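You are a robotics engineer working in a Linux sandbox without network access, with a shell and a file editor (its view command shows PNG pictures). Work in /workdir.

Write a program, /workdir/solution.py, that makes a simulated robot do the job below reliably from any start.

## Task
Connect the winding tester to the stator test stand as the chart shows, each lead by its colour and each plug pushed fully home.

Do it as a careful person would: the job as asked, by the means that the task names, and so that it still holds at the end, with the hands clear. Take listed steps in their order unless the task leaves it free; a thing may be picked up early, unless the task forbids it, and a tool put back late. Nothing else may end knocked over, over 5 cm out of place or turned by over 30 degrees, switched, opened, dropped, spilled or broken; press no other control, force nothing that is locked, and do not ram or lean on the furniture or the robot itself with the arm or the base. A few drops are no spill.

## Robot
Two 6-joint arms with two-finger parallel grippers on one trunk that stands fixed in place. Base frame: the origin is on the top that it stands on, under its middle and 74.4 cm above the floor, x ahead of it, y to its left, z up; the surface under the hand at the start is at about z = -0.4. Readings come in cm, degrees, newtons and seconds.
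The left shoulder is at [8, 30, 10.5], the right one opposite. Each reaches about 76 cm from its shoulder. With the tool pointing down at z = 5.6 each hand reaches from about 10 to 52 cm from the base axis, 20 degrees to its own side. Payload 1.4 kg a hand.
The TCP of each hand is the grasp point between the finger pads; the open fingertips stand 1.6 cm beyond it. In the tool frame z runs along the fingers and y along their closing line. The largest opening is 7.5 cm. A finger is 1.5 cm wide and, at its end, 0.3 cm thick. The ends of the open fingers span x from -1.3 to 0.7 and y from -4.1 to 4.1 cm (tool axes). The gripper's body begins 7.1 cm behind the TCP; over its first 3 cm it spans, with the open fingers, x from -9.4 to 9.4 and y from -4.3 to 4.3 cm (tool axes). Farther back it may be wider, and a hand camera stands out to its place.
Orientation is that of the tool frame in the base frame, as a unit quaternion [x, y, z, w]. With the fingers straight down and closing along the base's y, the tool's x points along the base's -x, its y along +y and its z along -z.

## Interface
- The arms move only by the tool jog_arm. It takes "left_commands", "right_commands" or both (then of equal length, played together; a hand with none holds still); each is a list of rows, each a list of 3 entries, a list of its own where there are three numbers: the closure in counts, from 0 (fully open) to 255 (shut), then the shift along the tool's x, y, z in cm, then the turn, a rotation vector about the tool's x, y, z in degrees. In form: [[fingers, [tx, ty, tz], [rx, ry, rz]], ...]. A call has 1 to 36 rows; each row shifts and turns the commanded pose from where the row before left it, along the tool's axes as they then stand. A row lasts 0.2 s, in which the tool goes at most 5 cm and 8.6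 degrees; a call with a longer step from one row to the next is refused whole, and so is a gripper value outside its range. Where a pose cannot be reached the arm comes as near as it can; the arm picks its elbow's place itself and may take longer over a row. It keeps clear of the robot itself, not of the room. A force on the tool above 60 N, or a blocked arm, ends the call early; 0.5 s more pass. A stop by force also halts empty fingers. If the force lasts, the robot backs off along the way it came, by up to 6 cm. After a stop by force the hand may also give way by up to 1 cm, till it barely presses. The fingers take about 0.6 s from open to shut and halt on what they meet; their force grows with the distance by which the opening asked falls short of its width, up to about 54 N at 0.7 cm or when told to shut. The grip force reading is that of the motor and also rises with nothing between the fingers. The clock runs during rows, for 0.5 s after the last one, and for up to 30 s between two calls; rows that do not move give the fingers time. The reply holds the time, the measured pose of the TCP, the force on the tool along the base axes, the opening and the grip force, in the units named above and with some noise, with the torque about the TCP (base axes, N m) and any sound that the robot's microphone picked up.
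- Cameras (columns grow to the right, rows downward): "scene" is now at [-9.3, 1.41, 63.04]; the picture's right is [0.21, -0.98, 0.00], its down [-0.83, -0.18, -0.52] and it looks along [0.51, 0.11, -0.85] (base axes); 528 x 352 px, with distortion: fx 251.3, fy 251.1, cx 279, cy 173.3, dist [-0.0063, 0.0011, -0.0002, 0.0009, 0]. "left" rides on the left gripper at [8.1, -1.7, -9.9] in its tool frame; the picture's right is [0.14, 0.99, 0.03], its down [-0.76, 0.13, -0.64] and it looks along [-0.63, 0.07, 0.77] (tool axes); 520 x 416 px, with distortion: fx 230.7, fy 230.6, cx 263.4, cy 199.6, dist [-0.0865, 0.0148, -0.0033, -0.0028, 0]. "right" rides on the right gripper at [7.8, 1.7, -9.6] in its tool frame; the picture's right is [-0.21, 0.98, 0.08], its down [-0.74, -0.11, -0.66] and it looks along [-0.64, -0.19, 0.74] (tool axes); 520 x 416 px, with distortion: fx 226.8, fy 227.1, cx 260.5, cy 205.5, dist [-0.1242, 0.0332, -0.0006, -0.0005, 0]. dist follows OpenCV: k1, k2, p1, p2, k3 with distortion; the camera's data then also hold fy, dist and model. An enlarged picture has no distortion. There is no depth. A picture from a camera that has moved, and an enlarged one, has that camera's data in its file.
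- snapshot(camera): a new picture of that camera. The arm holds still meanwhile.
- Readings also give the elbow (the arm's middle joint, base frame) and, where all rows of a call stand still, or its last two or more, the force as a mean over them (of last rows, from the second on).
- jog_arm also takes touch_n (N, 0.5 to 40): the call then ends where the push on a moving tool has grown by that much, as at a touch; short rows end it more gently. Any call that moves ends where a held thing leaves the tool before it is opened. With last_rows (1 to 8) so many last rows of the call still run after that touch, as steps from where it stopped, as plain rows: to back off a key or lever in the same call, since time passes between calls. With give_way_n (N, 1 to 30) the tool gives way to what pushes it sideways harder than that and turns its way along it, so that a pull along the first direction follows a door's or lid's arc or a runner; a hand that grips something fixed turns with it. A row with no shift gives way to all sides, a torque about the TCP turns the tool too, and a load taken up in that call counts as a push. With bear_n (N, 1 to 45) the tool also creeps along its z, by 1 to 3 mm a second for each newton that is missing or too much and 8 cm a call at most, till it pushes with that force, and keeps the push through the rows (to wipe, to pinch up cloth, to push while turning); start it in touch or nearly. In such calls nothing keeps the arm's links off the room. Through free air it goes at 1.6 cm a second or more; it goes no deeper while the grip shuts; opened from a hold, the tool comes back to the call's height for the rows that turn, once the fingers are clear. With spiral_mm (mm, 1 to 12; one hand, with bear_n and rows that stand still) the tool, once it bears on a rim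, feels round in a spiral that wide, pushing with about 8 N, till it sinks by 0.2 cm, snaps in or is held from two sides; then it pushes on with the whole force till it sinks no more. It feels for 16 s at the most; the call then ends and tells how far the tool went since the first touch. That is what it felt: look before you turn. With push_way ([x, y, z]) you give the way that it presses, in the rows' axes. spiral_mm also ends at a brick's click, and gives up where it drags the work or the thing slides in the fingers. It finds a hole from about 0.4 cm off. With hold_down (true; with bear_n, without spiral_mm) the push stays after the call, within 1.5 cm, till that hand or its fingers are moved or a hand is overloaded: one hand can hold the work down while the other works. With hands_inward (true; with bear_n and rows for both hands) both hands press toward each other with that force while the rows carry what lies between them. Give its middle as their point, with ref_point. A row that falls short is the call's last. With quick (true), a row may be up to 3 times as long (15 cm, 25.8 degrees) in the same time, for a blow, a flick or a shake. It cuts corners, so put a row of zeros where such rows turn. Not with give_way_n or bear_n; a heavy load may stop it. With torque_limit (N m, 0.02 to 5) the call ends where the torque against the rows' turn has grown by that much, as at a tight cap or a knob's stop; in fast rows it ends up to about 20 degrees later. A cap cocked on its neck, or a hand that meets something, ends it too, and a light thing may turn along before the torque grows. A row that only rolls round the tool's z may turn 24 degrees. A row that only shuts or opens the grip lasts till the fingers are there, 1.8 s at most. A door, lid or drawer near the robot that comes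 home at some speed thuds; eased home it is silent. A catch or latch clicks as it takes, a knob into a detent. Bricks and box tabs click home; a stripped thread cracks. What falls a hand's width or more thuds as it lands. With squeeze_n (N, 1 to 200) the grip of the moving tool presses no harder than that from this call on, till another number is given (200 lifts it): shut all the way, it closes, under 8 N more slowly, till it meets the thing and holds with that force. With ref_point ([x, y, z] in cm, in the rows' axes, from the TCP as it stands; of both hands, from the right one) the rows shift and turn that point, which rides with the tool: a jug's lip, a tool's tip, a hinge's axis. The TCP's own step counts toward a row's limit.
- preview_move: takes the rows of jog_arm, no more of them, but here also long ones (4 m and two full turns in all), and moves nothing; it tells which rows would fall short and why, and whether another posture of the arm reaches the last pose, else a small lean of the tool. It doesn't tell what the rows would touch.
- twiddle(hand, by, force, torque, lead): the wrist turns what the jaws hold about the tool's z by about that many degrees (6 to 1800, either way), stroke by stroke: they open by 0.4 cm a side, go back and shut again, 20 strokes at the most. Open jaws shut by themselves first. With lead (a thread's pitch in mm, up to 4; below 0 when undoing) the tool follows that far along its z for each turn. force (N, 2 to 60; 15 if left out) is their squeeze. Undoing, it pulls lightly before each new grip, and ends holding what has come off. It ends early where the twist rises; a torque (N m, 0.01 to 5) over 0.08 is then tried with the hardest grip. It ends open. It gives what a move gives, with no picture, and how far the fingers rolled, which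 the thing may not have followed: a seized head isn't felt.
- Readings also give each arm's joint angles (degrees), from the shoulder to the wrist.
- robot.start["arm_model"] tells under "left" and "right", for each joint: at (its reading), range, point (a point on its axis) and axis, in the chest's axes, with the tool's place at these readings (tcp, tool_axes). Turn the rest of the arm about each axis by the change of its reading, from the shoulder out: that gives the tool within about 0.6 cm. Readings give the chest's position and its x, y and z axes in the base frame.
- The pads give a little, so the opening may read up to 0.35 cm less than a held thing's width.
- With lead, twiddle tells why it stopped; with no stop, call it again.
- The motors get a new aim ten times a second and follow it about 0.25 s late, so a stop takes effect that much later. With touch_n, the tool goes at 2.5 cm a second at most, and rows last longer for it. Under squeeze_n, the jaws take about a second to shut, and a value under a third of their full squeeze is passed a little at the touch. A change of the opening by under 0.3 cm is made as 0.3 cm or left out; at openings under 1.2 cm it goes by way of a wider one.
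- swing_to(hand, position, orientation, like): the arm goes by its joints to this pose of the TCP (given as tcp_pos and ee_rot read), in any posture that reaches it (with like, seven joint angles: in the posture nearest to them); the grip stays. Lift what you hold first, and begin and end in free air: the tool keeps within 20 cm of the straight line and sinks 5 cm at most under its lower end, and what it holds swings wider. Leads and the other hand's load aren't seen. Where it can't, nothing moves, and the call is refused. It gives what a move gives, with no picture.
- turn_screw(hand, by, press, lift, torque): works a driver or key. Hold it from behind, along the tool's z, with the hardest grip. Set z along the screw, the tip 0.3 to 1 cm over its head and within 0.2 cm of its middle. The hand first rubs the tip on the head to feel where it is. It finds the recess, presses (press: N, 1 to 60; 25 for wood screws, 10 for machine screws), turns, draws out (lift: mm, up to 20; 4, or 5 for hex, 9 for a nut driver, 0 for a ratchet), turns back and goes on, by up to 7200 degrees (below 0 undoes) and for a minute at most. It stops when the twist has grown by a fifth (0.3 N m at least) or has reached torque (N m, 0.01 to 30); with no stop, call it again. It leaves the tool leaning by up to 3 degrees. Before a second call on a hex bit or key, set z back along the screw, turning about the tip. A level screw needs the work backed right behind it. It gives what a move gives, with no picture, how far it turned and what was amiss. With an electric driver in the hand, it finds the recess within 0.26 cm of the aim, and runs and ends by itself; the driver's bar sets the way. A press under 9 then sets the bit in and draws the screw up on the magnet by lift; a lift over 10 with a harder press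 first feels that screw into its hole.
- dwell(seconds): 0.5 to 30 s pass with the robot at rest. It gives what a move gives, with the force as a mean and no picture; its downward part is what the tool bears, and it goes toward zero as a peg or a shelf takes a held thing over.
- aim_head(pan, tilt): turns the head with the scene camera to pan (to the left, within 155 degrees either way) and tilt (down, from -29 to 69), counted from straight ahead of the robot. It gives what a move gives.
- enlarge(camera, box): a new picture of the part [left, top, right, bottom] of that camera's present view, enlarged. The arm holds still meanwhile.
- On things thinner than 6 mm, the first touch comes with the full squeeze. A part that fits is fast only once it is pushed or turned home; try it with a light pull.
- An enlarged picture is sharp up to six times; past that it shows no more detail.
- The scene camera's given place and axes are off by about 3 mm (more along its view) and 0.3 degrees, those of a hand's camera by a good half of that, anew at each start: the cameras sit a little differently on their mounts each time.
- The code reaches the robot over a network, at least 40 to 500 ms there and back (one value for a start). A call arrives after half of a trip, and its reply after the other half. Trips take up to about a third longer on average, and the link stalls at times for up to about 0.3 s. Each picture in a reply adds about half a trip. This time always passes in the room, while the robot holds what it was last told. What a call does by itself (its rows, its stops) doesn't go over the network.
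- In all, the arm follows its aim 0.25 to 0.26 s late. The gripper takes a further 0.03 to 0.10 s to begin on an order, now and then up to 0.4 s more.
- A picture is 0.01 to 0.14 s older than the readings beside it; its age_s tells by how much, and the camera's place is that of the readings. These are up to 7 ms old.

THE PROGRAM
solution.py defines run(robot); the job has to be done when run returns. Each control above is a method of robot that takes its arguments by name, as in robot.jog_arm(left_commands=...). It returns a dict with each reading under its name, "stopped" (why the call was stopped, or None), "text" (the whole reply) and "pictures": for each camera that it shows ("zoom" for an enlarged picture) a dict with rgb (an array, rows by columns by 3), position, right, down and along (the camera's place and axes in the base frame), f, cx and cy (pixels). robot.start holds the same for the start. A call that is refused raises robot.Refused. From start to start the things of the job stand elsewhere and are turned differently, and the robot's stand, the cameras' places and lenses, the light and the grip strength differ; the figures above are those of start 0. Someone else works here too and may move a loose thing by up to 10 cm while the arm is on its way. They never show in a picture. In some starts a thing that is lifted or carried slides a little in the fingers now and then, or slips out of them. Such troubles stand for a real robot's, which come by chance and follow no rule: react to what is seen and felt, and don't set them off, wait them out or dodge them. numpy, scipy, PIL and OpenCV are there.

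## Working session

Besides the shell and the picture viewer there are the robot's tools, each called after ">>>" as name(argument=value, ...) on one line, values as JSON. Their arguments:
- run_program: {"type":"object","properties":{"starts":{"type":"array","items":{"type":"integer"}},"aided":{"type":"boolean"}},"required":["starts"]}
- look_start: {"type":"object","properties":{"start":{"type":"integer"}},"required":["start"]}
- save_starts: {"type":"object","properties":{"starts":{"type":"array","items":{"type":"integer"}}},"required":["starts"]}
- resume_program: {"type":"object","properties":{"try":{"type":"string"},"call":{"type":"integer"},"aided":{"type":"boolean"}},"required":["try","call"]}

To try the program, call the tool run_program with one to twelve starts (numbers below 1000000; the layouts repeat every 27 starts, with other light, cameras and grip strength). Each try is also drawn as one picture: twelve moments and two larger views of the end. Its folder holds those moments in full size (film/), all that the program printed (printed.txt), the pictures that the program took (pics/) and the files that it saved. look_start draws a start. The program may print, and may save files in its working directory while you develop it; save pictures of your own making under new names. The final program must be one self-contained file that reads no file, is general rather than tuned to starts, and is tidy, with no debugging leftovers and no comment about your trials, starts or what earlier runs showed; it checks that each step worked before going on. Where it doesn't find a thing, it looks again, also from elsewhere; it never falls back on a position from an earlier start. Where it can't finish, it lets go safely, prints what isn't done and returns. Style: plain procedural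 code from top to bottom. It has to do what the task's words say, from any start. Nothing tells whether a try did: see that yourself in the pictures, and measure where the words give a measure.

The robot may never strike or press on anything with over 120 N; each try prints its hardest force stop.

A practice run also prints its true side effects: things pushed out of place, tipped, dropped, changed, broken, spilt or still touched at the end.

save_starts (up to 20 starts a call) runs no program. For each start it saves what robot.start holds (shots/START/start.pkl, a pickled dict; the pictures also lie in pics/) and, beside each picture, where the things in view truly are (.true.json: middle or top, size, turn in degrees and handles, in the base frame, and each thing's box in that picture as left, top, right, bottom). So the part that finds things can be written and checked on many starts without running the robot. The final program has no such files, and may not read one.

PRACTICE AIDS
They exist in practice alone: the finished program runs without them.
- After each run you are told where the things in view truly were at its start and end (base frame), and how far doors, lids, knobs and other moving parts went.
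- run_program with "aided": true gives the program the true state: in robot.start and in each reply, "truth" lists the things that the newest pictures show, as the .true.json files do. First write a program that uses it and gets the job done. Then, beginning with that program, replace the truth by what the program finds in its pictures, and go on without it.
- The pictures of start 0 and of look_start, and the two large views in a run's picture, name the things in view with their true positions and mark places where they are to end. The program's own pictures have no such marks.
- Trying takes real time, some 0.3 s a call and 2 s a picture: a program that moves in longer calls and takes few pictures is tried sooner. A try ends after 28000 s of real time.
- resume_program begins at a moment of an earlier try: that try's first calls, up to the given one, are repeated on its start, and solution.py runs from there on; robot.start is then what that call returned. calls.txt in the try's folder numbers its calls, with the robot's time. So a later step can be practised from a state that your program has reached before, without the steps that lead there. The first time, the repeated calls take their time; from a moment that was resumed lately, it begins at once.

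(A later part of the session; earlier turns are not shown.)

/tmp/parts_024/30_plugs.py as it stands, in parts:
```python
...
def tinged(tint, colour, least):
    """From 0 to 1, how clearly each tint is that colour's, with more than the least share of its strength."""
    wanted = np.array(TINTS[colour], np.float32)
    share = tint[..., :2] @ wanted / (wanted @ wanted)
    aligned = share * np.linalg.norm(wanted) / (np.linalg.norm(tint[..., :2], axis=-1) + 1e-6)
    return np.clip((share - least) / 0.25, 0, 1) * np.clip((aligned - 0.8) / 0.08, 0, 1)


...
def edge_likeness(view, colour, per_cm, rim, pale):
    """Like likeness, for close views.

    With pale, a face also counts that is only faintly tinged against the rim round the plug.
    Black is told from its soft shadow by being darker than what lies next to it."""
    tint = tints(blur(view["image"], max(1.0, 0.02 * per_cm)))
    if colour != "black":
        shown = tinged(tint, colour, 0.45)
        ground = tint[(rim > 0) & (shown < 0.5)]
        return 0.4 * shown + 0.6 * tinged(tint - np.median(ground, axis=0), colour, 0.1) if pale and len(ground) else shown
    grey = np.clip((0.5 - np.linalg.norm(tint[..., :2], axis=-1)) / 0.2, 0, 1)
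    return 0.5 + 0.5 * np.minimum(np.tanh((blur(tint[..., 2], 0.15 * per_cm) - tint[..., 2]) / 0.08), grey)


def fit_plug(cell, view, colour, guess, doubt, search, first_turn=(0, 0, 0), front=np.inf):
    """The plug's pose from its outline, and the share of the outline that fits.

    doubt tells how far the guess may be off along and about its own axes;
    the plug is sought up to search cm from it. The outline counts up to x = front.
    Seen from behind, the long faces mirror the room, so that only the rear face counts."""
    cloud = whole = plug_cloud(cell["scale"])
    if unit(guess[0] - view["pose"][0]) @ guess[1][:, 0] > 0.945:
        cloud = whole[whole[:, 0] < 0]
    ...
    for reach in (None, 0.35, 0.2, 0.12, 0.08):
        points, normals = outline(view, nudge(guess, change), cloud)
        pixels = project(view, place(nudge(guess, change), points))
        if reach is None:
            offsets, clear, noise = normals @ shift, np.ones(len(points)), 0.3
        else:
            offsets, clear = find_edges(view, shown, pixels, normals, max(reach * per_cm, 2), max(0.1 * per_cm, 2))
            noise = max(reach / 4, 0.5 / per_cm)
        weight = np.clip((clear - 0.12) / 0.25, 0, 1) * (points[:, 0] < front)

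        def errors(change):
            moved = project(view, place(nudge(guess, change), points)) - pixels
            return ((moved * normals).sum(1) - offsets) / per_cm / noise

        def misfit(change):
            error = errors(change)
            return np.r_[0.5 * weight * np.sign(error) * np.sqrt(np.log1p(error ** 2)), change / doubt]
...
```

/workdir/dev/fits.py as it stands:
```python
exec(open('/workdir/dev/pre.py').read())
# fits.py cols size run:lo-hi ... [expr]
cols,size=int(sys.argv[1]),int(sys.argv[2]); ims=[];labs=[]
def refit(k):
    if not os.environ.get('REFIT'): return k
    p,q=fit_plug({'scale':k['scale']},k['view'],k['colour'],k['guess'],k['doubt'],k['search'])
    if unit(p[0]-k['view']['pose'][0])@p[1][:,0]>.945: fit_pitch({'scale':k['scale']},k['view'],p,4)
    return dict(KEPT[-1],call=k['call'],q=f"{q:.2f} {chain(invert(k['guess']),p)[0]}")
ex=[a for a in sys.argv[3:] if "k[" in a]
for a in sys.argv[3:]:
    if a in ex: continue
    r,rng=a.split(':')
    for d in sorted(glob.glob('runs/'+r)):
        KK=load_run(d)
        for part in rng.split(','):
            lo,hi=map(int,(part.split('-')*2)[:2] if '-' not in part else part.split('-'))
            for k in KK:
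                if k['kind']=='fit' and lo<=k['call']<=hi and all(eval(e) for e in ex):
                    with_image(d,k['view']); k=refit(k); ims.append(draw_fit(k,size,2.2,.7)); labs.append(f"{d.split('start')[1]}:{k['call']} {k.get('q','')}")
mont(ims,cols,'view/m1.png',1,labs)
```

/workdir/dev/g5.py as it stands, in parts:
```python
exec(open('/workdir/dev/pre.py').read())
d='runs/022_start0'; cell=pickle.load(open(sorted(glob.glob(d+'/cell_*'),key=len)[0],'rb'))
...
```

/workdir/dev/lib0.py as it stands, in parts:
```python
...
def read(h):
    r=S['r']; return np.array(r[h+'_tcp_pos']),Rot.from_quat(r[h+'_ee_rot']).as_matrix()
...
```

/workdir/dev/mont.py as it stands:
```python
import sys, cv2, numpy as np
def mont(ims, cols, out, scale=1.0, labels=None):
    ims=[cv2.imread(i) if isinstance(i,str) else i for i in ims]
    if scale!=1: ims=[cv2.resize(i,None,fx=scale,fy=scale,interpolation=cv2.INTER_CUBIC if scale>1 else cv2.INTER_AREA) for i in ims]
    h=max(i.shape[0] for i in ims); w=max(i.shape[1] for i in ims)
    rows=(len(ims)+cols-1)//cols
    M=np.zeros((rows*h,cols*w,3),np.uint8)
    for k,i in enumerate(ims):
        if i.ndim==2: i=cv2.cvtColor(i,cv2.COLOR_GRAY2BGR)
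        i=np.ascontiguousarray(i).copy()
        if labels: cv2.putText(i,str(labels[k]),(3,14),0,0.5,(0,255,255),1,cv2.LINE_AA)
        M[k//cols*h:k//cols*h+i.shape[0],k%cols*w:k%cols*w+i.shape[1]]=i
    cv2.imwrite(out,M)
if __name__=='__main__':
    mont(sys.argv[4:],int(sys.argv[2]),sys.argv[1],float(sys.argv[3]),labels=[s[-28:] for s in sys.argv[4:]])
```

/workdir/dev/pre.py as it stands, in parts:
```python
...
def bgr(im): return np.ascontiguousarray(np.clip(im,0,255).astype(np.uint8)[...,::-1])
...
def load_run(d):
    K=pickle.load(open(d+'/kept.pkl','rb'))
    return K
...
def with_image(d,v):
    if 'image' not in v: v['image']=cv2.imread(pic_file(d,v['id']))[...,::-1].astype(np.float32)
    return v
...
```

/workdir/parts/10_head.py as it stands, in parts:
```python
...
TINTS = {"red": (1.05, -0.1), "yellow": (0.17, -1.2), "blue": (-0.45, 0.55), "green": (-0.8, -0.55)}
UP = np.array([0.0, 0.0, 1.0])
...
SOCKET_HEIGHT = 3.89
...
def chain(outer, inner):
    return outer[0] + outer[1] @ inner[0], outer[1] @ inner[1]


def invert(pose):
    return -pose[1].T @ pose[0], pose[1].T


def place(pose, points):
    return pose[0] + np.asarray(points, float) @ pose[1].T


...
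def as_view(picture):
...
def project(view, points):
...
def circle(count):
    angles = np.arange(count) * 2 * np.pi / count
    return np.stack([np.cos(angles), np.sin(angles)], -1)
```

```bash
cd /workdir && cat > dev/held.py <<'EOF'
import sys,glob,re,collections,numpy as np
np.set_printoptions(precision=2,suppress=True,linewidth=200)
rows=collections.defaultdict(list)
for d in sorted(sum((glob.glob(f'/workdir/runs/{r}_start*') for r in sys.argv[1:]),[])):
    cur=None
    for l in open(d+'/log.txt'):
        m=re.match(r'\[(\d+) (\d+)s\] (.*)',l)
        if not m: continue
        w=re.sub(r'[][(),]|array',' ',m[3]).split()
        if not w: continue
        if w[:2]==['==','PLUG']: cur=dict(c=w[2],d=w[3],id=d.split('start')[1]+':'+m[1],k=w[6][:2],fed=[],push=[])
        elif w[0]=='==': cur=None
        elif not cur: continue
        elif w[0]=='held': cur['h']=float(w[2])
        elif w[0]=='line': cur['fed']=[]
        elif w[0]=='FED': cur['fed'].append(float(w[8]))
        elif w[0]=='PUSH': cur['push'].append(float(w[4]))
        elif w[0]=='SNAP': cur['s']=w[3]; rows[cur['c'],cur['d']].append(cur)
for k in sorted(rows):
    print(k)
    for r in rows[k]:
        if int(r['s'])>=14: print('  ',r['id'],r['k'],r['h'],np.array(r['fed']),np.array(r['push'][:4]),r['push'][-1],r['s'])
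    print('   h',np.array([r['h'] for r in rows[k]])); print('   e',np.array([r['push'][-1] for r in rows[k]]))
EOF
python3 dev/held.py 025 023
```

```text
('black', 'stand')
   0:644 di -0.04 [0.33] [0.52 1.06 1.12 1.15] 1.67 18
   6:719 di 0.05 [0.24 0.6 ] [0.68 1.12 1.22 1.28] 1.73 14
   4:897 di 0.07 [0.38] [0.5  0.56 0.61 1.2 ] 1.77 20
   7:915 fw 0.52 [0.25] [0.48 0.97 1.04 1.08] 1.54 18
   h [-0.04  0.1   0.52  0.05  0.88  0.07 -0.39  0.52]
   e [1.67 1.53 1.57 1.73 1.63 1.77 1.58 1.54]
('black', 'tester')
   1:878 di 0.29 [-0.28  0.08  0.18] [0.21 0.31 0.28 0.84] 1.46 16
   2:339 di 0.1 [0.25 0.37] [0.38 0.41 0.44 0.47] 1.61 24
   4:964 di 0.11 [0.3] [0.4  0.44 0.48 0.53] 1.71 22
   7:855 di 0.15 [0.26] [0.48 0.57 1.09 1.15] 1.63 14
   h [-0.23 -0.02 -0.07  0.29  0.1   0.18  0.11 -0.02  0.15]
   e [1.54 1.69 1.54 1.46 1.61 1.65 1.71 1.6  1.63]
('blue', 'stand')
   6:56 fw -0.09 [0.29] [0.45 0.95 1.08 1.1 ] 1.57 16
   4:1227 fw 0.17 [0.21 0.35] [0.37 0.4  0.96 1.07] 1.57 18
   7:478 fw -0.11 [0.2  0.31] [0.32 0.35 0.39 0.86] 1.5 26
   h [-0.11 -0.08  0.17 -0.09 -0.06  0.16  0.17 -0.05 -0.11]
   e [1.7  1.74 1.41 1.57 1.63 1.83 1.57 1.7  1.5 ]
('blue', 'tester')
   6:128 di -0.06 [0.15 0.29] [0.31 0.33 0.36 0.41] 1.54 24
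   4:236 di 0.01 [0.28] [0.39 0.44 0.48 1.07] 1.67 20
   7:354 di -0.67 [0.39] [0.53 0.6  0.64 1.12] 1.63 20
   h [-0.11 -0.23 -0.06  0.02  0.08  0.01 -0.12 -0.67]
   e [1.35 1.44 1.54 1.55 1.71 1.67 1.45 1.63]
('green', 'stand')
   0:188 di -0.13 [0.05 0.13 0.16] [0.17 0.19 0.24 0.86] 1.38 18
   6:517 di 0.03 [0.19 0.31] [0.36 0.85 0.95 0.98] 1.41 14
   4:479 fw 0.14 [0.36] [0.46 0.51 0.57 1.12] 1.65 20
   7:1144 di -0.22 [0.15 0.28] [0.31 0.34 0.84 0.86] 1.54 18
   h [-0.13  0.28  0.21  0.03  0.03  0.14  0.1  -0.22]
   e [1.38 1.35 1.69 1.41 1.46 1.65 1.65 1.54]
('green', 'tester')
   0:56 fw -0.13 [0.21 0.38] [0.42 0.89 1.04 1.08] 1.56 16
   3:282 di -0.07 [0.17 0.35] [0.86 0.93 0.96 0.99] 1.49 16
   6:437 di -0.24 [0.04 0.18 0.21] [0.23 0.27 0.79 0.81] 1.33 22
   3:240 di -0.15 [0.08 0.31] [0.81 0.86 0.9  0.93] 1.43 16
   4:370 di -0.13 [0.18 0.25] [0.28 0.28 0.31 0.34] 1.57 16
   5:245 di -0.1 [0.12 0.3 ] [0.32 0.87 0.99 1.02] 1.49 16
   7:210 fw 0.1 [0.22 0.47] [0.51 1.   1.04 1.08] 1.58 16
   h [-0.13 -0.31 -0.07 -0.24 -0.   -0.15 -0.13 -0.1   0.1 ]
   e [1.56 1.22 1.49 1.33 1.53 1.43 1.57 1.49 1.58]
('red', 'stand')
   6:282 di 0.06 [-0.17 -0.11 -0.07] [-0.04  0.44  0.52  0.57] 1.08 16
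   7:636 fw 0.26 [0.34] [0.5  0.57 1.11 1.15] 1.66 16
   h [-0.57 -0.02  0.06  0.06 -0.06 -0.04 -0.21  0.26]
   e [1.14 1.63 1.08 1.24 1.44 1.58 1.62 1.66]
('red', 'tester')
   6:357 fw 0.12 [-0.13  0.29] [0.31 0.34 0.37 0.9 ] 1.49 22
   4:617 fw -0.36 [-0.1  -0.05 -0.02] [-0.01  0.03  0.07  0.63] 1.22 22
   7:562 di -0.09 [0.18 0.29] [0.32 0.36 0.41 0.88] 1.48 24
   h [-0.04 -0.14 -0.08  0.12 -0.14 -0.09 -0.36 -0.09]
   e [1.45 1.48 1.57 1.49 1.47 1.53 1.22 1.48]
('yellow', 'stand')
   4:716 di 0.11 [0.22 0.34] [0.36 0.39 0.43 1.04] 1.59 20
   7:713 di 0.07 [-0.15  0.27] [0.35 0.4  0.95 0.97] 1.52 18
   h [0.16 0.06 0.18 0.15 0.11 0.13 0.07]
   e [1.34 1.25 1.41 1.56 1.59 1.73 1.52]
('yellow', 'tester')
   4:819 fw 0.21 [0.18 0.31] [0.34 0.37 0.99 1.04] 1.54 18
   7:782 di -0.09 [0.15 0.27] [0.3  0.33 0.35 0.86] 1.42 20
   h [ 0.1  -0.1   0.18  0.02  0.02  0.21  0.02 -0.09]
   e [1.48 1.32 1.52 1.44 1.41 1.54 1.44 1.42]
```

```bash
cd /workdir && python3 dev/fits.py 4 380 '025_start2:737,887' '025_start4:640-670' '023_start6:290-320' '025_start5:577-594' "k['doubt'][4]<.1 or k['call']==577" 2>&1 | tail -3
```

```text
(no output)
```

View /workdir/view/m1.png

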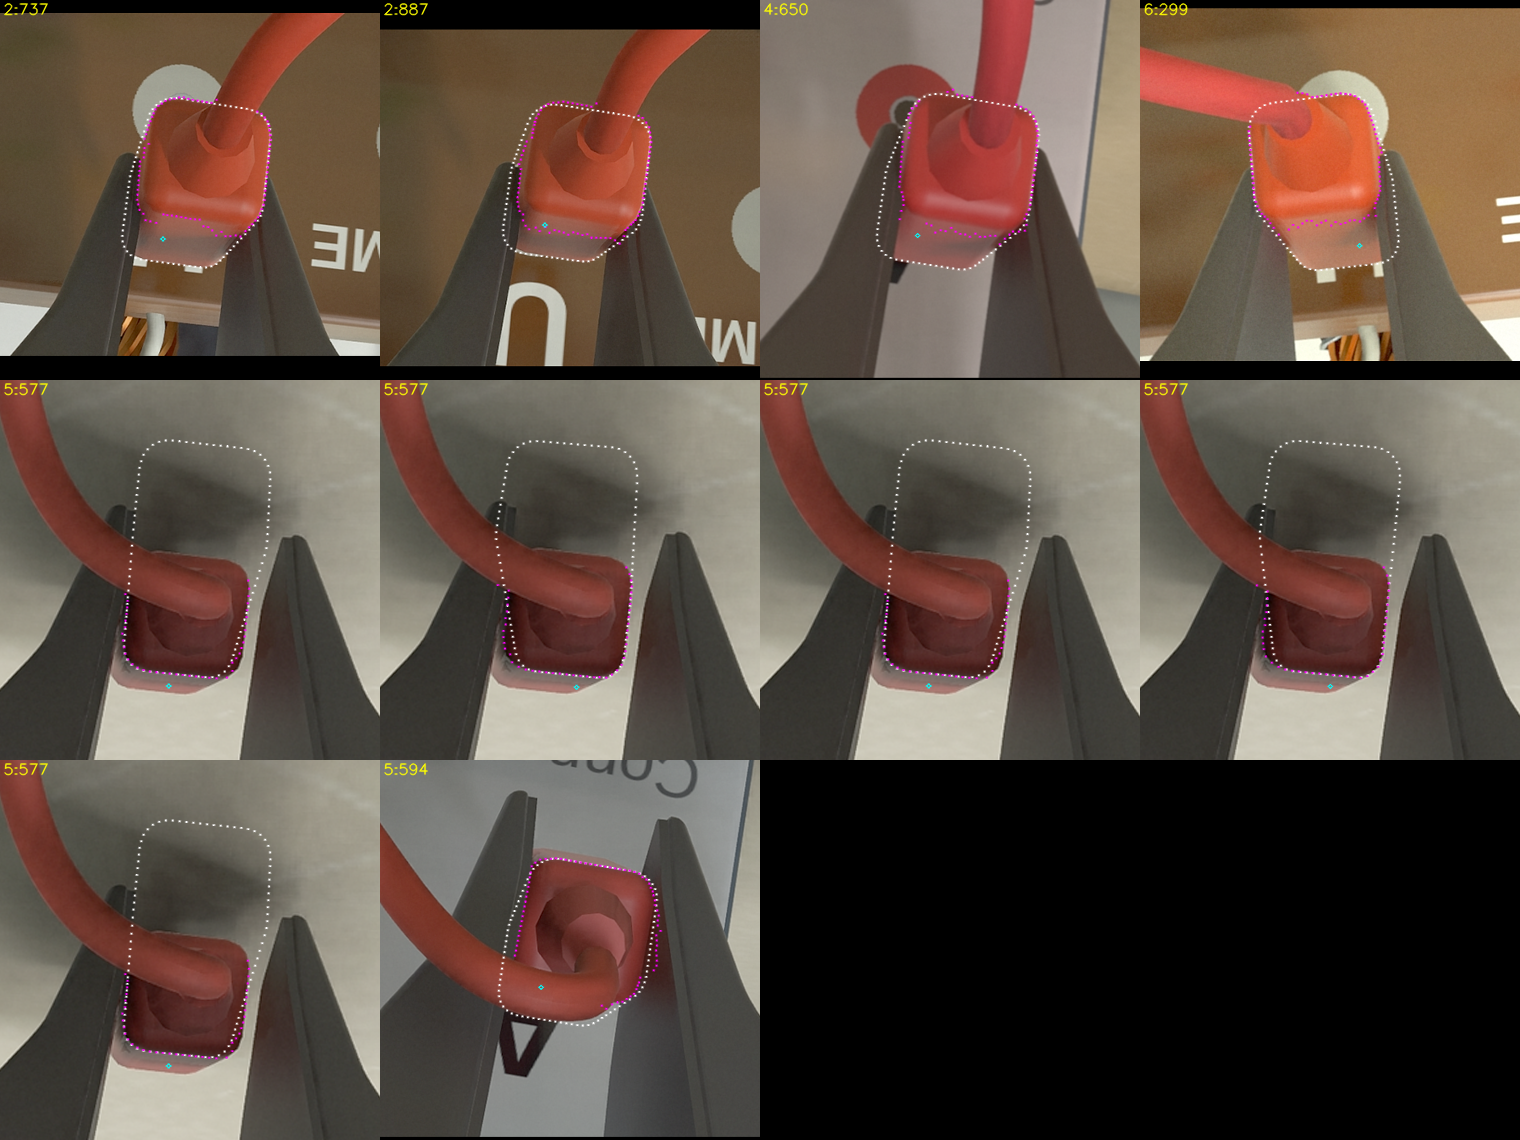

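```bash
cd /workdir && cat dev/pre.py | head -60; cat > /tmp/t1.py <<'EOF'
exec(open('/workdir/dev/pre.py').read())
import re,collections
src=open('/workdir/parts/30_plugs.py').read()
src=''.join(l for l in src.splitlines(True) if not l.rstrip().endswith('#DBG'))
def variant(old,new):
    g=dict(globals()); assert old in src; exec(src.replace(old,new),g); return g['fit_plug']
old='* (points[:, 0] < front)'
V={'cur':(variant(old,old),.4),'notop':(variant(old,old+'*(points[:,2]<0.5*cell["scale"])'),.4),'notop.2':(variant(old,old+'*(points[:,2]<0.5*cell["scale"])'),.15),'sat':(variant('shown = tinged(tint, colour, 0.45)\n        ground','shown = tinged(tint, colour, 0.45 if pale or colour!="red" else 0.7)\n        ground'),.4)}
R=collections.defaultdict(list)
for d in sorted(glob.glob('runs/025_*')+glob.glob('runs/023_*')):
    KK={k['call']:k for k in load_run(d) if k['kind']=='fit'}; c=None
    for l in open(d+'/log.txt'):
        m=re.match(r'\[(\d+) (\d+)s\] (.*)',l)
        if not m: continue
        w=re.sub(r'[][(),]|array',' ',m[3]).split()
        if not w: continue
        if w[0]=='==': c=None
        elif w[0]=='held': c=int(m[1]); P=[]
        elif w[0]=='PUSH' and c: P.append([float(x) for x in w[3:7]])
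        elif w[0]=='SNAP' and c:
            k=KK[c]; with_image(d,k['view']); e=P[-1][1]-0.012*P[-1][0]
            x0=chain(invert(k['guess']),k['pose'])[0][0]; row=[e-x0]
            for n,(f,dx) in V.items():
                p,q=f({'scale':k['scale']},k['view'],k['colour'],k['guess'],[dx]+list(k['doubt'][1:]),k['search'])
                row.append(e-x0+chain(invert(k['guess']),p)[0][0])
            R[k['colour']].append(row)
print('guess',list(V))
for c,r in R.items(): r=np.array(r); print(c,len(r),'mean',r.mean(0),'sd',r.std(0),'min',r.min(0),'max',r.max(0))
EOF
python3 /tmp/t1.py
```

```text
import pickle,sys,json,os,glob,time
sys.path.insert(0,'/workdir/dev')
import numpy as np, cv2
from mont import mont
np.set_printoptions(precision=2,suppress=True,linewidth=200)
STAT={}; VERB=[True]; KEPT=[]
def note(*a):
    if VERB[0]: print(*a)
def keep(kind,**k): KEPT.append(dict(k,kind=kind))
for f in sorted(glob.glob('/workdir/parts/*.py')): exec(compile(open(f).read(),f,'exec'))
def bgr(im): return np.ascontiguousarray(np.clip(im,0,255).astype(np.uint8)[...,::-1])
def draw_fit(k,size=240,span=3.2,gain=1.0):
    v=k['view']; c=project(v,k['pose'][0]); per=v['f'][0]/((k['pose'][0]-v['pose'][0])@v['pose'][1][:,2]); z=size/(2*span*per)
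    M=np.array([[z,0,size/2-z*c[0]],[0,z,size/2-z*c[1]]])
    im=bgr(255*(np.clip(cv2.warpAffine(v['image'],M,(size,size),flags=cv2.INTER_CUBIC),0,255)/255)**gain); T=lambda p:tuple(((np.asarray(p)*z+M[:,2])*16).round().astype(int).tolist())
    pts,_=outline(v,k['pose'],plug_cloud(k['scale']))
    for p in project(v,place(k['pose'],pts)): cv2.circle(im,T(p),8,(255,255,255),-1,cv2.LINE_AA,4)
    for p,w in zip(k['edges'],k['weight']):
        if w>.3: cv2.circle(im,T(p),8,(255,0,255),-1,cv2.LINE_AA,4)
    cv2.circle(im,T(project(v,place(k['pose'],[(PLUG_HALF[0]+PIN_LENGTH)*k['scale'],0,0]))),32,(255,255,0),1,cv2.LINE_AA,4)
    return im
def load_run(d):
    K=pickle.load(open(d+'/kept.pkl','rb'))
    return K
def pic_file(d,i):
    return sorted([f for f in glob.glob(d+'/pics/*.png') if not os.path.basename(f).startswith('000_')],key=lambda f:int(os.path.basename(f).split('_')[0]))[i-1]
def with_image(d,v):
    if 'image' not in v: v['image']=cv2.imread(pic_file(d,v['id']))[...,::-1].astype(np.float32)
    return v
def keep_map(image): pass
def checkpoint(cell): pass
def amend(**k): KEPT[-1].update(k)
guess ['cur', 'notop', 'notop.2', 'sat']
green 17 mean [1.36 1.33 1.34 1.33 1.33] sd [0.13 0.13 0.21 0.12 0.13] min [1.02 1.07 1.05 1.05 1.07] max [1.55 1.59 1.85 1.52 1.59]
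blue 17 mean [1.5  1.44 1.44 1.47 1.44] sd [0.21 0.15 0.14 0.17 0.15] min [1.19 1.19 1.26 1.23 1.19] max [2.06 1.73 1.69 1.91 1.73]
red 16 mean [1.38 1.3  1.3  1.33 1.53] sd [0.23 0.19 0.19 0.18 0.15] min [0.83 0.89 0.94 0.9  1.3 ] max [1.71 1.53 1.72 1.53 1.86]
black 17 mean [1.34 1.47 1.48 1.38 1.47] sd [0.32 0.09 0.17 0.28 0.09] min [0.65 1.27 1.21 0.8  1.27] max [1.9  1.62 1.81 1.83 1.62]
yellow 15 mean [1.26 1.34 1.29 1.27 1.34] sd [0.1  0.1  0.19 0.1  0.1 ] min [1.11 1.18 0.89 1.1  1.18] max [1.49 1.62 1.67 1.47 1.62]
```

```bash
cd /workdir && python3 - <<'EOF'
s=open('/tmp/t1.py').read()
i=s.index("V={"); j=s.index("\n",i)
s=s[:i]+'''V={k:(variant('shown = tinged(tint, colour, 0.45)\\n        ground',f'shown = tinged(tint, colour, 0.45)\\n        if not pale: shown=tinged(tint,colour,max(.45,{k}*np.percentile(np.linalg.norm(tint[shown>.5,:2],axis=1),80)/np.linalg.norm(TINTS[colour])))\\n        ground'),.4) for k in (.45,.5,.55,.6)}'''+s[j:]
open('/tmp/t2.py','w').write(s)
EOF
python3 /tmp/t2.py
```

```text
Traceback (most recent call last):
  File "/tmp/t2.py", line 24, in <module>
    p,q=f({'scale':k['scale']},k['view'],k['colour'],k['guess'],[dx]+list(k['doubt'][1:]),k['search'])
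        ~^^^^^^^^^^^^^^^^^^^^^^^^^^^^^^^^^^^^^^^^^^^^^^^^^^^^^^^^^^^^^^^^^^^^^^^^^^^^^^^^^^^^^^^^^^^^^
  File "<string>", line 146, in fit_plug
cv2.error: OpenCV(4.12.0) /io/opencv/modules/imgproc/src/templmatch.cpp:1168: error: (-215:Assertion failed) (depth == CV_8U || depth == CV_32F) && type == _templ.type() && _img.dims() <= 2 in function 'matchTemplate'
```

```bash
cd /workdir && sed -i 's|max(.45,{k}\*np.percentile(np.linalg.norm(tint\[shown>.5,:2\],axis=1),80)/np.linalg.norm(TINTS\[colour\]))|float(max(.45,{k}*np.percentile(np.linalg.norm(tint[shown>.5,:2],axis=1),80)/np.linalg.norm(TINTS[colour])))|' /tmp/t2.py && python3 /tmp/t2.py
```

```text
guess [0.45, 0.5, 0.55, 0.6]
green 17 mean [1.36 1.37 1.41 1.44 1.47] sd [0.13 0.1  0.09 0.09 0.1 ] min [1.02 1.22 1.25 1.28 1.31] max [1.55 1.62 1.65 1.68 1.77]
blue 17 mean [1.5  1.47 1.51 1.59 1.67] sd [0.21 0.16 0.16 0.16 0.19] min [1.19 1.19 1.28 1.38 1.42] max [2.06 1.88 1.88 1.88 2.03]
red 16 mean [1.38 1.35 1.4  1.42 1.47] sd [0.23 0.16 0.12 0.12 0.12] min [0.83 1.01 1.16 1.2  1.26] max [1.71 1.55 1.58 1.59 1.61]
black 17 mean [1.34 1.47 1.47 1.47 1.47] sd [0.32 0.09 0.09 0.09 0.09] min [0.65 1.27 1.27 1.27 1.27] max [1.9  1.62 1.62 1.62 1.62]
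yellow 15 mean [1.26 1.41 1.43 1.46 1.52] sd [0.1  0.12 0.12 0.13 0.13] min [1.11 1.18 1.18 1.2  1.3 ] max [1.49 1.62 1.65 1.73 1.82]
```

```bash
cd /workdir && for r in "190 215" "238 260" "518 537" "565 600"; do set -- $r; awk -F'[[ ]' -v a=$1 -v b=$2 '{if ($0 ~ /^\[[0-9]+ /) c=$2+0} c>=a && c<=b' runs/025_start2/log.txt | grep -E "PUSH|hold |touch|press|after|slid" | sed -E 's/  +/ /g; s/ [0-9]+s\]/]/; s/\. / /g; s/(blue|black) stand //' | cut -c1-140; echo; done; cat dev/pics.py | head -20; python3 dev/pics.py runs/025_start2 2 1.0 52 211
```

```text
[194] PUSH 4 [ 0.43 -0.01 -0 ] [ 0.05 -0.11 -0.22] [-0.5 -0.1 0.5]
[196] PUSH 6 [ 0.5 -0.02 -0 ] [ 0.38 -0.15 1.08] [-0.5 -0.4 -1 ]
[196] !! slid 6 0.40
[197] hold left 1.19 apart 3.56 clear 1.65 [39 43 61 15 66 18.]
[199] touch [ 0.02 -0.32 0.21] [ 50.96 -14.25 14.36] [ 0.47 7.94 5.78 20 3.06 -1.97]
[200] press [-0.57 -0.48 -1.01] [1.4, -1.0, 16.1]
[203] PUSH 4 [ 0.52 -0.02 -0.01] [ 0.06 -0.07 -0.04] [-0.5 0.4 0.5]
[205] PUSH 6 [ 0.54 -0.01 -0.01] [ 0.02 -0.02 -0.06] [-0.4 0.1 0.5]
[207] PUSH 8 [ 1.04 -0.02 -0 ] [ 0.02 -0.04 -0.11] [-0.4 -0.5 0 ]
[209] PUSH 10 [ 1.12 -0.02 -0.01] [ 0.2 -0.09 0.57] [-0.5 0.2 -0.4]
[211] PUSH 12 [ 1.15 -0.04 0 ] [ 0.6 -0.16 1.85] [-0.2 -0.8 -1.9]
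[211] !! slid 12 0.60
[212] after [ 0.02 -0.39 -0.8 ]

[241] PUSH 4 [ 1 0.02 -0 ] [ 0.3 -0.19 0.24] [-0.5 0 -0.1]
[243] PUSH 6 [ 1.01 0.02 -0 ] [ 0.53 -0.14 1.1 ] [ 0.3 -0.5 -1.1]
[243] !! slid 6 0.50
[244] hold left 1.18 apart 3.47 clear 1.65 [39 44 58 16 66 18.]
[246] touch [-0.01 -0.38 0.22] [ 51.94 -14.08 14.36] [ 0.51 8.08 5.8 20 3.09 -1.98]
[247] press [-0.59 -0.59 -0.97] [0.6, -0.3, 16.0]
[250] PUSH 4 [ 1.02 0.05 -0.01] [ 0.1 -0.13 -0.15] [-0.1 0.5 0.4]
[252] PUSH 6 [ 1.03 0.05 -0.02] [ 0.01 -0.02 -0.04] [0 0.3 0.6]
[254] PUSH 8 [ 1.04 0.06 -0.02] [ 0.04 -0.05 -0.05] [-0.4 0.3 0.5]
[256] PUSH 10 [ 1.06 0.05 -0.01] [ 0.34 -0.08 0.92] [-0.1 -0.2 -0.7]
[256] !! slid 10 0.30
[257] after [-0.38 -0.51 -1 ]

[521] PUSH 4 [ 0.47 -0.01 0.03] [ 0.35 -0.05 1.07] [ 0.3 -1.2 -1 ]
[523] PUSH 6 [ 0.53 -0.02 0.03] [ 0.61 -0.12 1.7 ] [ 0.4 -1 -1.6]
[523] !! slid 6 0.60
[524] hold left 1.19 apart 4.89 clear 1.56 [38 47 53 22 76 52.]
[526] touch [-0.23 -0.4 0.18] [ 53.41 -13.73 14.32] [ 0.54 8.06 5.74 20 3.2 -3.67]
[527] press [-0.86 -0.66 -0.95] [0.2, 0.5, 14.3]
[530] PUSH 4 [ 0.6 -0.01 0.02] [ 0.05 -0.16 -0.43] [0.2 0.6 0.5]
[532] PUSH 6 [ 1.04 -0 0.05] [ 0.08 -0.01 0.4 ] [ 0.2 -1.6 -0 ]
[534] PUSH 8 [ 1.14 -0.01 0.05] [ 0.41 -0.08 1.02] [ 0.2 -1.2 -0.8]
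[534] !! slid 8 0.40
[535] after [-0.65 -0.52 -0.99]

[566] PUSH 6 [ 1.04 0.03 -0.02] [-0 -0.02 -0.01] [0.2 0.1 0.4]
[567] hold left 1.22 apart 4.05 clear 1.25 [ 41 44 57 25 64 -78.]
[569] touch [ 0.08 -0.42 0.26] [ 53.8 -13.62 14.32] [ 0.53 7.52 5.48 20 0.72 3.72]
[570] press [-0.53 -0.7 -0.73] [0.7, 0.2, 13.6]
[573] PUSH 4 [ 1.06 0.05 -0.02] [ 0.07 -0.01 0.1 ] [ 0.4 -0.1 0.3]
[575] PUSH 6 [ 1.08 0.05 -0.02] [ 0.02 -0.04 -0.05] [ 0.3 -0.1 0.5]
[577] PUSH 8 [ 1.09 0.05 -0.03] [ 0.03 -0.05 -0.05] [0.3 0.2 0.5]
[579] PUSH 10 [ 1.11 0.06 -0.03] [0.02 0.02 0.05] [0.3 0.1 0.6]
[581] PUSH 12 [ 1.12 0.06 -0.04] [ 0 -0.04 -0.1 ] [0.3 0.1 0.6]
[583] PUSH 14 [ 1.14 0.06 -0.04] [ 0.02 -0.01 0.06] [0.5 0 0.3]
[585] PUSH 16 [ 1.17 0.06 -0.04] [ 0.03 -0.02 -0.06] [0.4 0 0.4]
[587] PUSH 18 [ 1.41 0.05 -0.03] [ 0.04 -0.03 -0.06] [ 0.4 -0.4 0.4]
[589] PUSH 20 [ 1.61 0.06 -0.03] [ 0.02 -0.03 -0.19] [ 0.4 -0.5 0.5]
[591] after [-0.54 -0.7 -0.74]

import sys,glob,os
sys.path.insert(0,'/workdir/dev')
from mont import mont
import cv2,numpy as np
# pics.py run cols scale call call ... (r suffix: turn by 180)
d=sys.argv[1]
calls=[int(l.split()[0]) for l in open(d+'/calls.txt') if 'snap' in l or 'enl' in l]
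F=sorted([f for f in glob.glob(d+'/pics/*.png') if not os.path.basename(f).startswith('000_')],key=lambda f:int(os.path.basename(f).split('_')[0]))
ims=[];labs=[]
for a in sys.argv[4:]:
    r=a.endswith('r'); a=a.rstrip('r'); lo,hi=(map(int,a.split('-')) if '-' in a else (int(a),int(a)))
    for c in calls:
        if lo<=c<=hi and calls.index(c)<len(F):
            im=cv2.imread(F[calls.index(c)]); im=(255*(im/255)**.75).astype(np.uint8); ims.append(im[::-1,::-1] if r else im); labs.append(c)
mont(ims,int(sys.argv[2]),'/workdir/view/m2.png',float(sys.argv[3]),labs)
```

```bash
cd /workdir && ls runs/025_start2/film | head -20; python3 - <<'EOF'
import cv2,sys
sys.path.insert(0,'dev')
import glob
im=cv2.imread('runs/025_start2/film.png'); print(im.shape)
h=im.shape[0]
cv2.imwrite('view/m2.png',im[int(h*.58):])
EOF
```

```text
00_0s.png
01_41s.png
02_109s.png
03_164s.png
04_251s.png
05_387s.png
06_598s.png
07_739s.png
08_916s.png
09_1136s.png
10_1475s.png
11_1727s.png
(1000, 1280, 3)
```

View /workdir/view/m2.png

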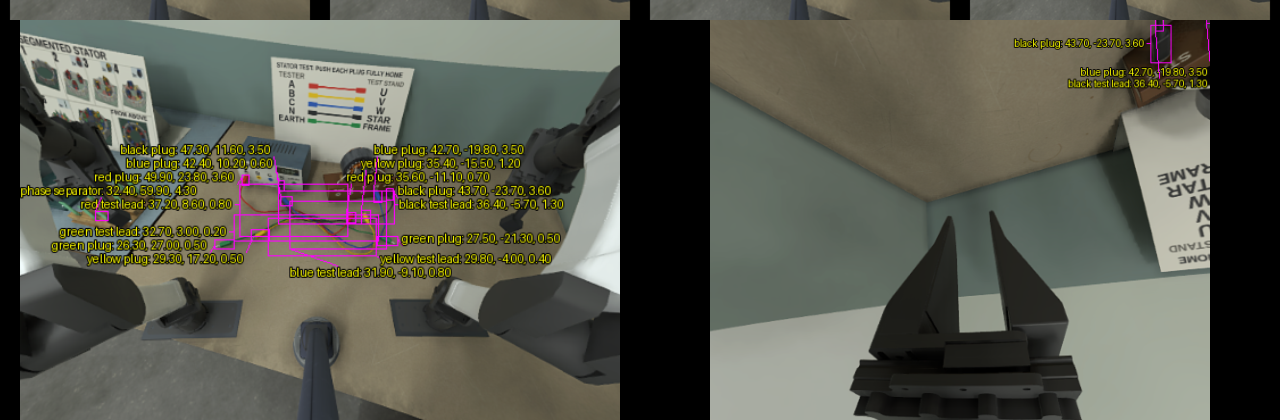

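```bash
cd /workdir && grep -nE "snap|enl|aim_head" runs/025_start3/calls.txt | sed -n '1,32p' | awk '{print $1,$4,$5,$6}' | cut -c1-50 | tr '\n' ';'
```

```text
(no output)
```

```bash
cd /workdir && python3 dev/pics.py runs/025_start3 3 1.0 11 15 16 35r 37r 41r
```

```text
(no output)
```

View /workdir/view/m2.png

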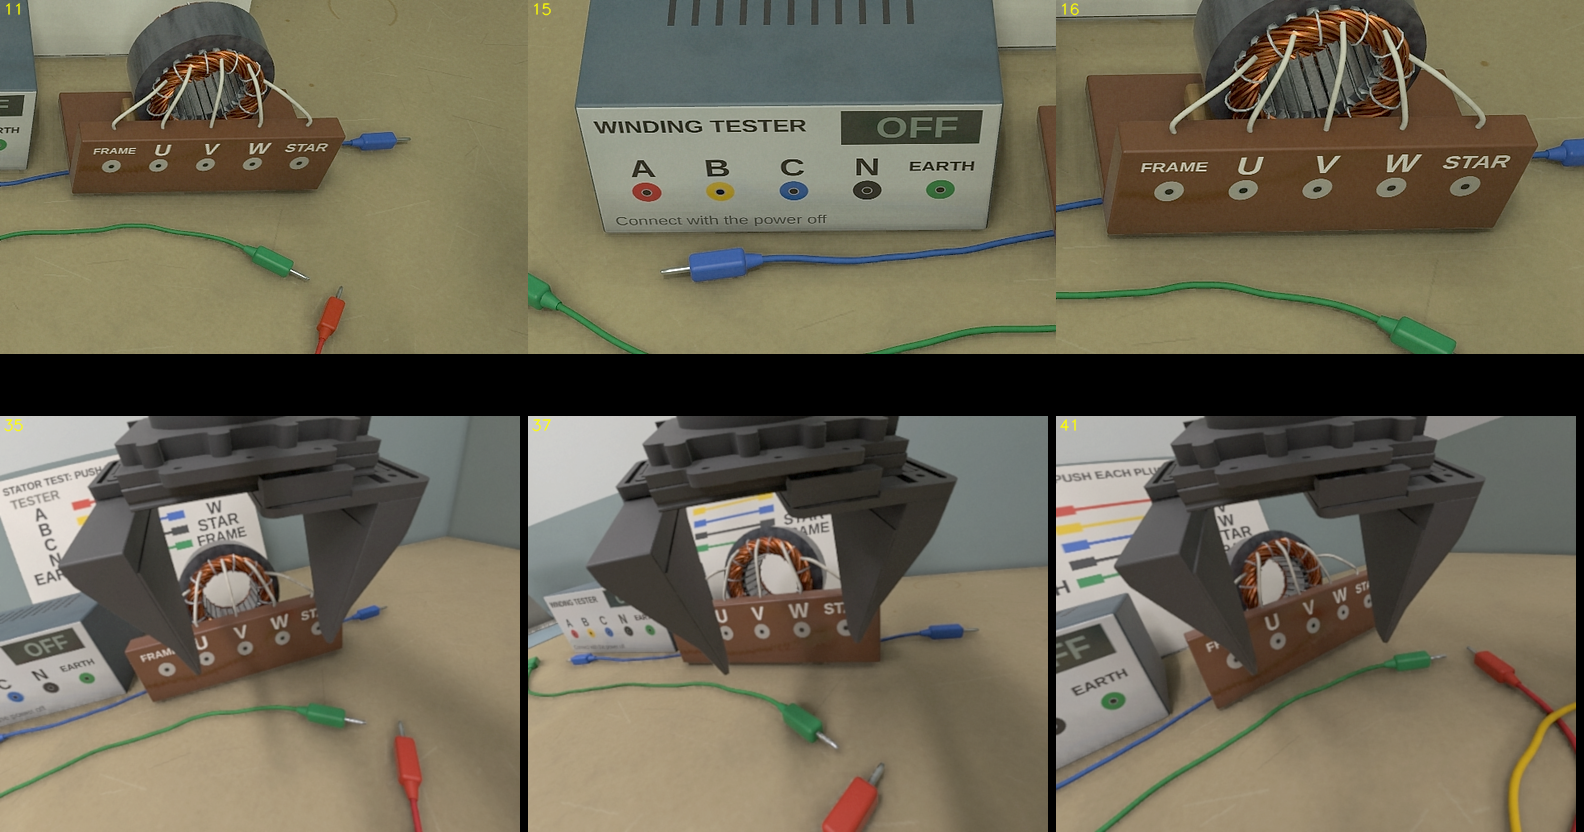

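```bash
cd /workdir && ls runs/025_start2 | grep -v "map_\|cell_"; ls runs/025_start2/cell_* | head -3; cat > /tmp/t3.py <<'EOF'
exec(open('/workdir/dev/pre.py').read())
cell=pickle.load(open(sorted(glob.glob('runs/025_start7/cell_*'),key=len)[0],'rb'))
m=cell['left']['model']; print(m['points'],m['axes'],m['tool'][0],m['range'].T,m['at'])
ims=[]
for s in (7,5):
    d=f'runs/025_start{s}'
    cell=pickle.load(open(sorted(glob.glob(d+'/cell_*'),key=len)[0],'rb'))
    dev=cell['devices']['stand']
    for f in sorted(glob.glob(d+'/pics/*.json'))[:40]:
        j=json.load(open(f)); j['rgb']=cv2.imread(f[:-5]+'.png')[...,::-1]; v=as_view(j)
        top=place(dev['pose'],(np.array([9,0,14.6])-SOCKET_HEIGHT*UP)*dev['scale']); p=project(v,top)
        per=v['f'][0]/np.linalg.norm(top-v['pose'][0])
        if not(60<p[0]<460 and 25<p[1]<330 and per>7 and v['pose'][0][2]>50): continue
        z=24/per; M=np.array([[z,0,250-z*p[0]],[0,z,150-z*p[1]]]); im=bgr(cv2.warpAffine(v['image'],M,(500,500),flags=cv2.INTER_CUBIC))
        for x,c in ((6,(0,0,255)),(11,(0,255,0)),(13,(255,0,0))):
            P=np.c_[np.full(60,x),circle(60)*5.6+[0,9.0]]
            for q in project(v,place(dev['pose'],(P-SOCKET_HEIGHT*UP)*dev['scale'])): cv2.circle(im,tuple((q*z+M[:,2]).round().astype(int).tolist()),1,c,-1)
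        ims.append(im)
print(len(ims)); mont(ims[:3],3,'view/m1.png',1,list(range(3)))
EOF
python3 /tmp/t3.py
```

```text
calls.txt
film
film.png
kept.pkl
log.txt
pics
printed.txt
solution.py
runs/025_start2/cell_141.pkl
runs/025_start2/cell_227.pkl
runs/025_start2/cell_272.pkl
[[ 5.98 30.    6.43]
 [ 7.98 29.98 10.52]
 [19.21 29.87 34.41]
 [44.42 29.62 35.37]
 [48.26 29.58 27.91]
 [44.25 29.59 24.44]] [[ 0.    0.   -1.  ]
 [ 0.01  1.    0.  ]
 [ 0.01  1.    0.  ]
 [ 0.01  1.    0.  ]
 [ 1.   -0.01 -0.01]
 [ 0.02  0.01  1.  ]] [39.66 29.45 11.41] [[-148.  -88.   24.  -88.    2. -118.]
 [ 173.  118.  175.   88.  178.  118.]] [ 0.56 25.18 76.41 79.26 89.42  0.66]
3
```

View /workdir/view/m1.png

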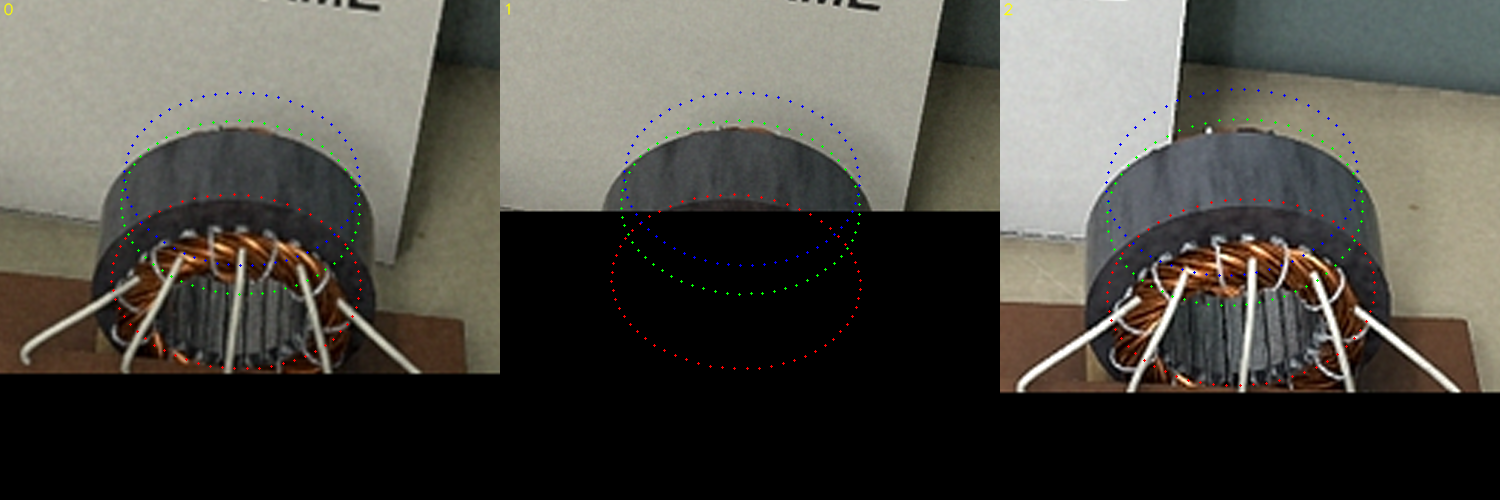

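```bash
cd /workdir && cat > dev/slide.py <<'EOF'
import sys,glob,re,collections,numpy as np
for d in sorted(sum((glob.glob(f'/workdir/runs/{r}_start*') for r in sys.argv[1:]),[]),key=lambda d:(int(d.split('start')[1]),d)):
    R=collections.defaultdict(list); cur=None
    for l in open(d+'/log.txt'):
        m=re.match(r'\[(\d+) (\d+)s\] (.*)',l)
        if not m: continue
        w=re.sub(r'[][(),]|array',' ',m[3]).split()
        if not w: continue
        if w[0]=='==': cur=None; held=''
        elif w[0]=='touch': cur=None; held='H'
        elif w[0]=='PUSH' and len(w)>9:
            if cur is None: cur=[held+w[1][:3],0,0]; R[w[2]].append(cur)
            cur[1]=w[3]; cur[2]+=float(w[7])
    for k,v in R.items(): print(d[-11:].replace('start',''),k[0],' '.join(f'{a}{b}:{c:.1f}' for a,b,c in v))
EOF
python3 dev/slide.py 020 021 022 023 025 2>&1 | cut -c1-200
```

```text
/020_0 t bla22:2.8 Hbla16:3.4 blu12:1.9 Hblu18:4.2
/020_0 s bla14:1.8 Hbla16:3.3 red6:0.4
/023_0 t gre16:0.1 blu6:-0.0 red8:-0.0 bla8:0.0 yel10:0.0
/023_0 s gre18:0.4 blu10:0.1 red6:0.1 bla18:0.2 yel6:-0.0
/023_1 s blu10:0.0
/025_1 s blu10:0.1 red10:0.0 gre10:0.2 bla6:0.1 yel8:0.0
/025_1 t red6:0.5 Hred6:0.1 gre6:0.0 Hgre10:0.2 bla6:-0.0 Hbla16:0.3 yel6:0.0 Hyel8:0.1 blu6:0.0 Hblu12:0.3
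/020_2 t bla22:2.6 Hbla18:4.3
/020_2 s bla22:3.1 Hbla16:4.0
/025_2 s blu6:0.4 Hblu12:0.9 blu6:0.8 Hblu10:0.5 blu6:0.6 Hblu10:0.4 bla6:1.0 Hbla8:0.5 bla6:0.1 Hbla20:0.2
/025_2 t bla24:0.2 red16:0.1 red22:0.2
/023_3 s blu24:0.2 Hblu28:0.5 gre8:0.1 red8:0.1 bla8:-0.1 yel24:0.4 Hyel28:0.4
/023_3 t gre16:0.0 red8:-0.0 bla6:-0.0 yel6:0.0
/025_3 t gre16:0.1 blu8:0.1 red8:-0.0 yel6:-0.0 bla8:0.1
/025_3 s blu8:0.0 red8:0.0 yel10:0.1 bla8:0.0
/025_4 t blu20:0.3 gre20:0.6 Hgre16:0.2 red18:0.1 Hred22:0.2 yel18:0.2 bla18:0.3 Hbla22:0.4
/025_4 s gre20:0.3 red12:0.0 yel20:0.1 bla20:0.1 blu18:0.0
/020_5 t blu22:1.8 Hblu21:1.8
/020_5 s red22:3.3 Hred21:5.2
/025_5 t blu6:-0.0 gre16:0.1 bla6:0.0 red4:-0.0 yel6:-0.0
/025_5 s blu6:0.0 gre6:0.0 bla6:0.0 red10:0.1 yel10:0.1
/020_6 t bla22:2.7 Hbla14:3.5 blu9:0.9 Hblu14:2.9
/020_6 s bla14:1.8 Hbla24:4.5
/023_6 s blu16:0.1 red18:0.5 Hred20:0.8 red16:0.8 Hred16:0.2 gre14:0.6 Hgre14:0.2 bla12:0.4 Hbla14:0.2
/023_6 t blu24:0.4 red22:0.2 gre22:0.3 bla24:0.4 Hbla18:2.2 bla6:0.4 Hbla12:0.9
/025_7 t gre16:0.1 blu20:0.2 red24:0.2 yel20:0.2 bla14:0.1
/025_7 s blu26:0.3 red16:0.2 yel18:0.3 bla18:0.2 gre18:0.1
020_11 t bla8:0.7 blu10:0.2 red7:0.5
020_11 s bla10:2.1
023_11 t gre4:-0.0 red6:-0.0 blu6:-0.0 bla6:0.1 yel6:-0.1
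023_11 s gre4:0.1 blu4:-0.0 bla6:0.1 yel4:-0.0
020_23 s bla18:2.8 Hbla16:2.9 blu8:1.0 Hblu16:3.6
020_23 t blu22:3.1 Hblu14:4.5
```

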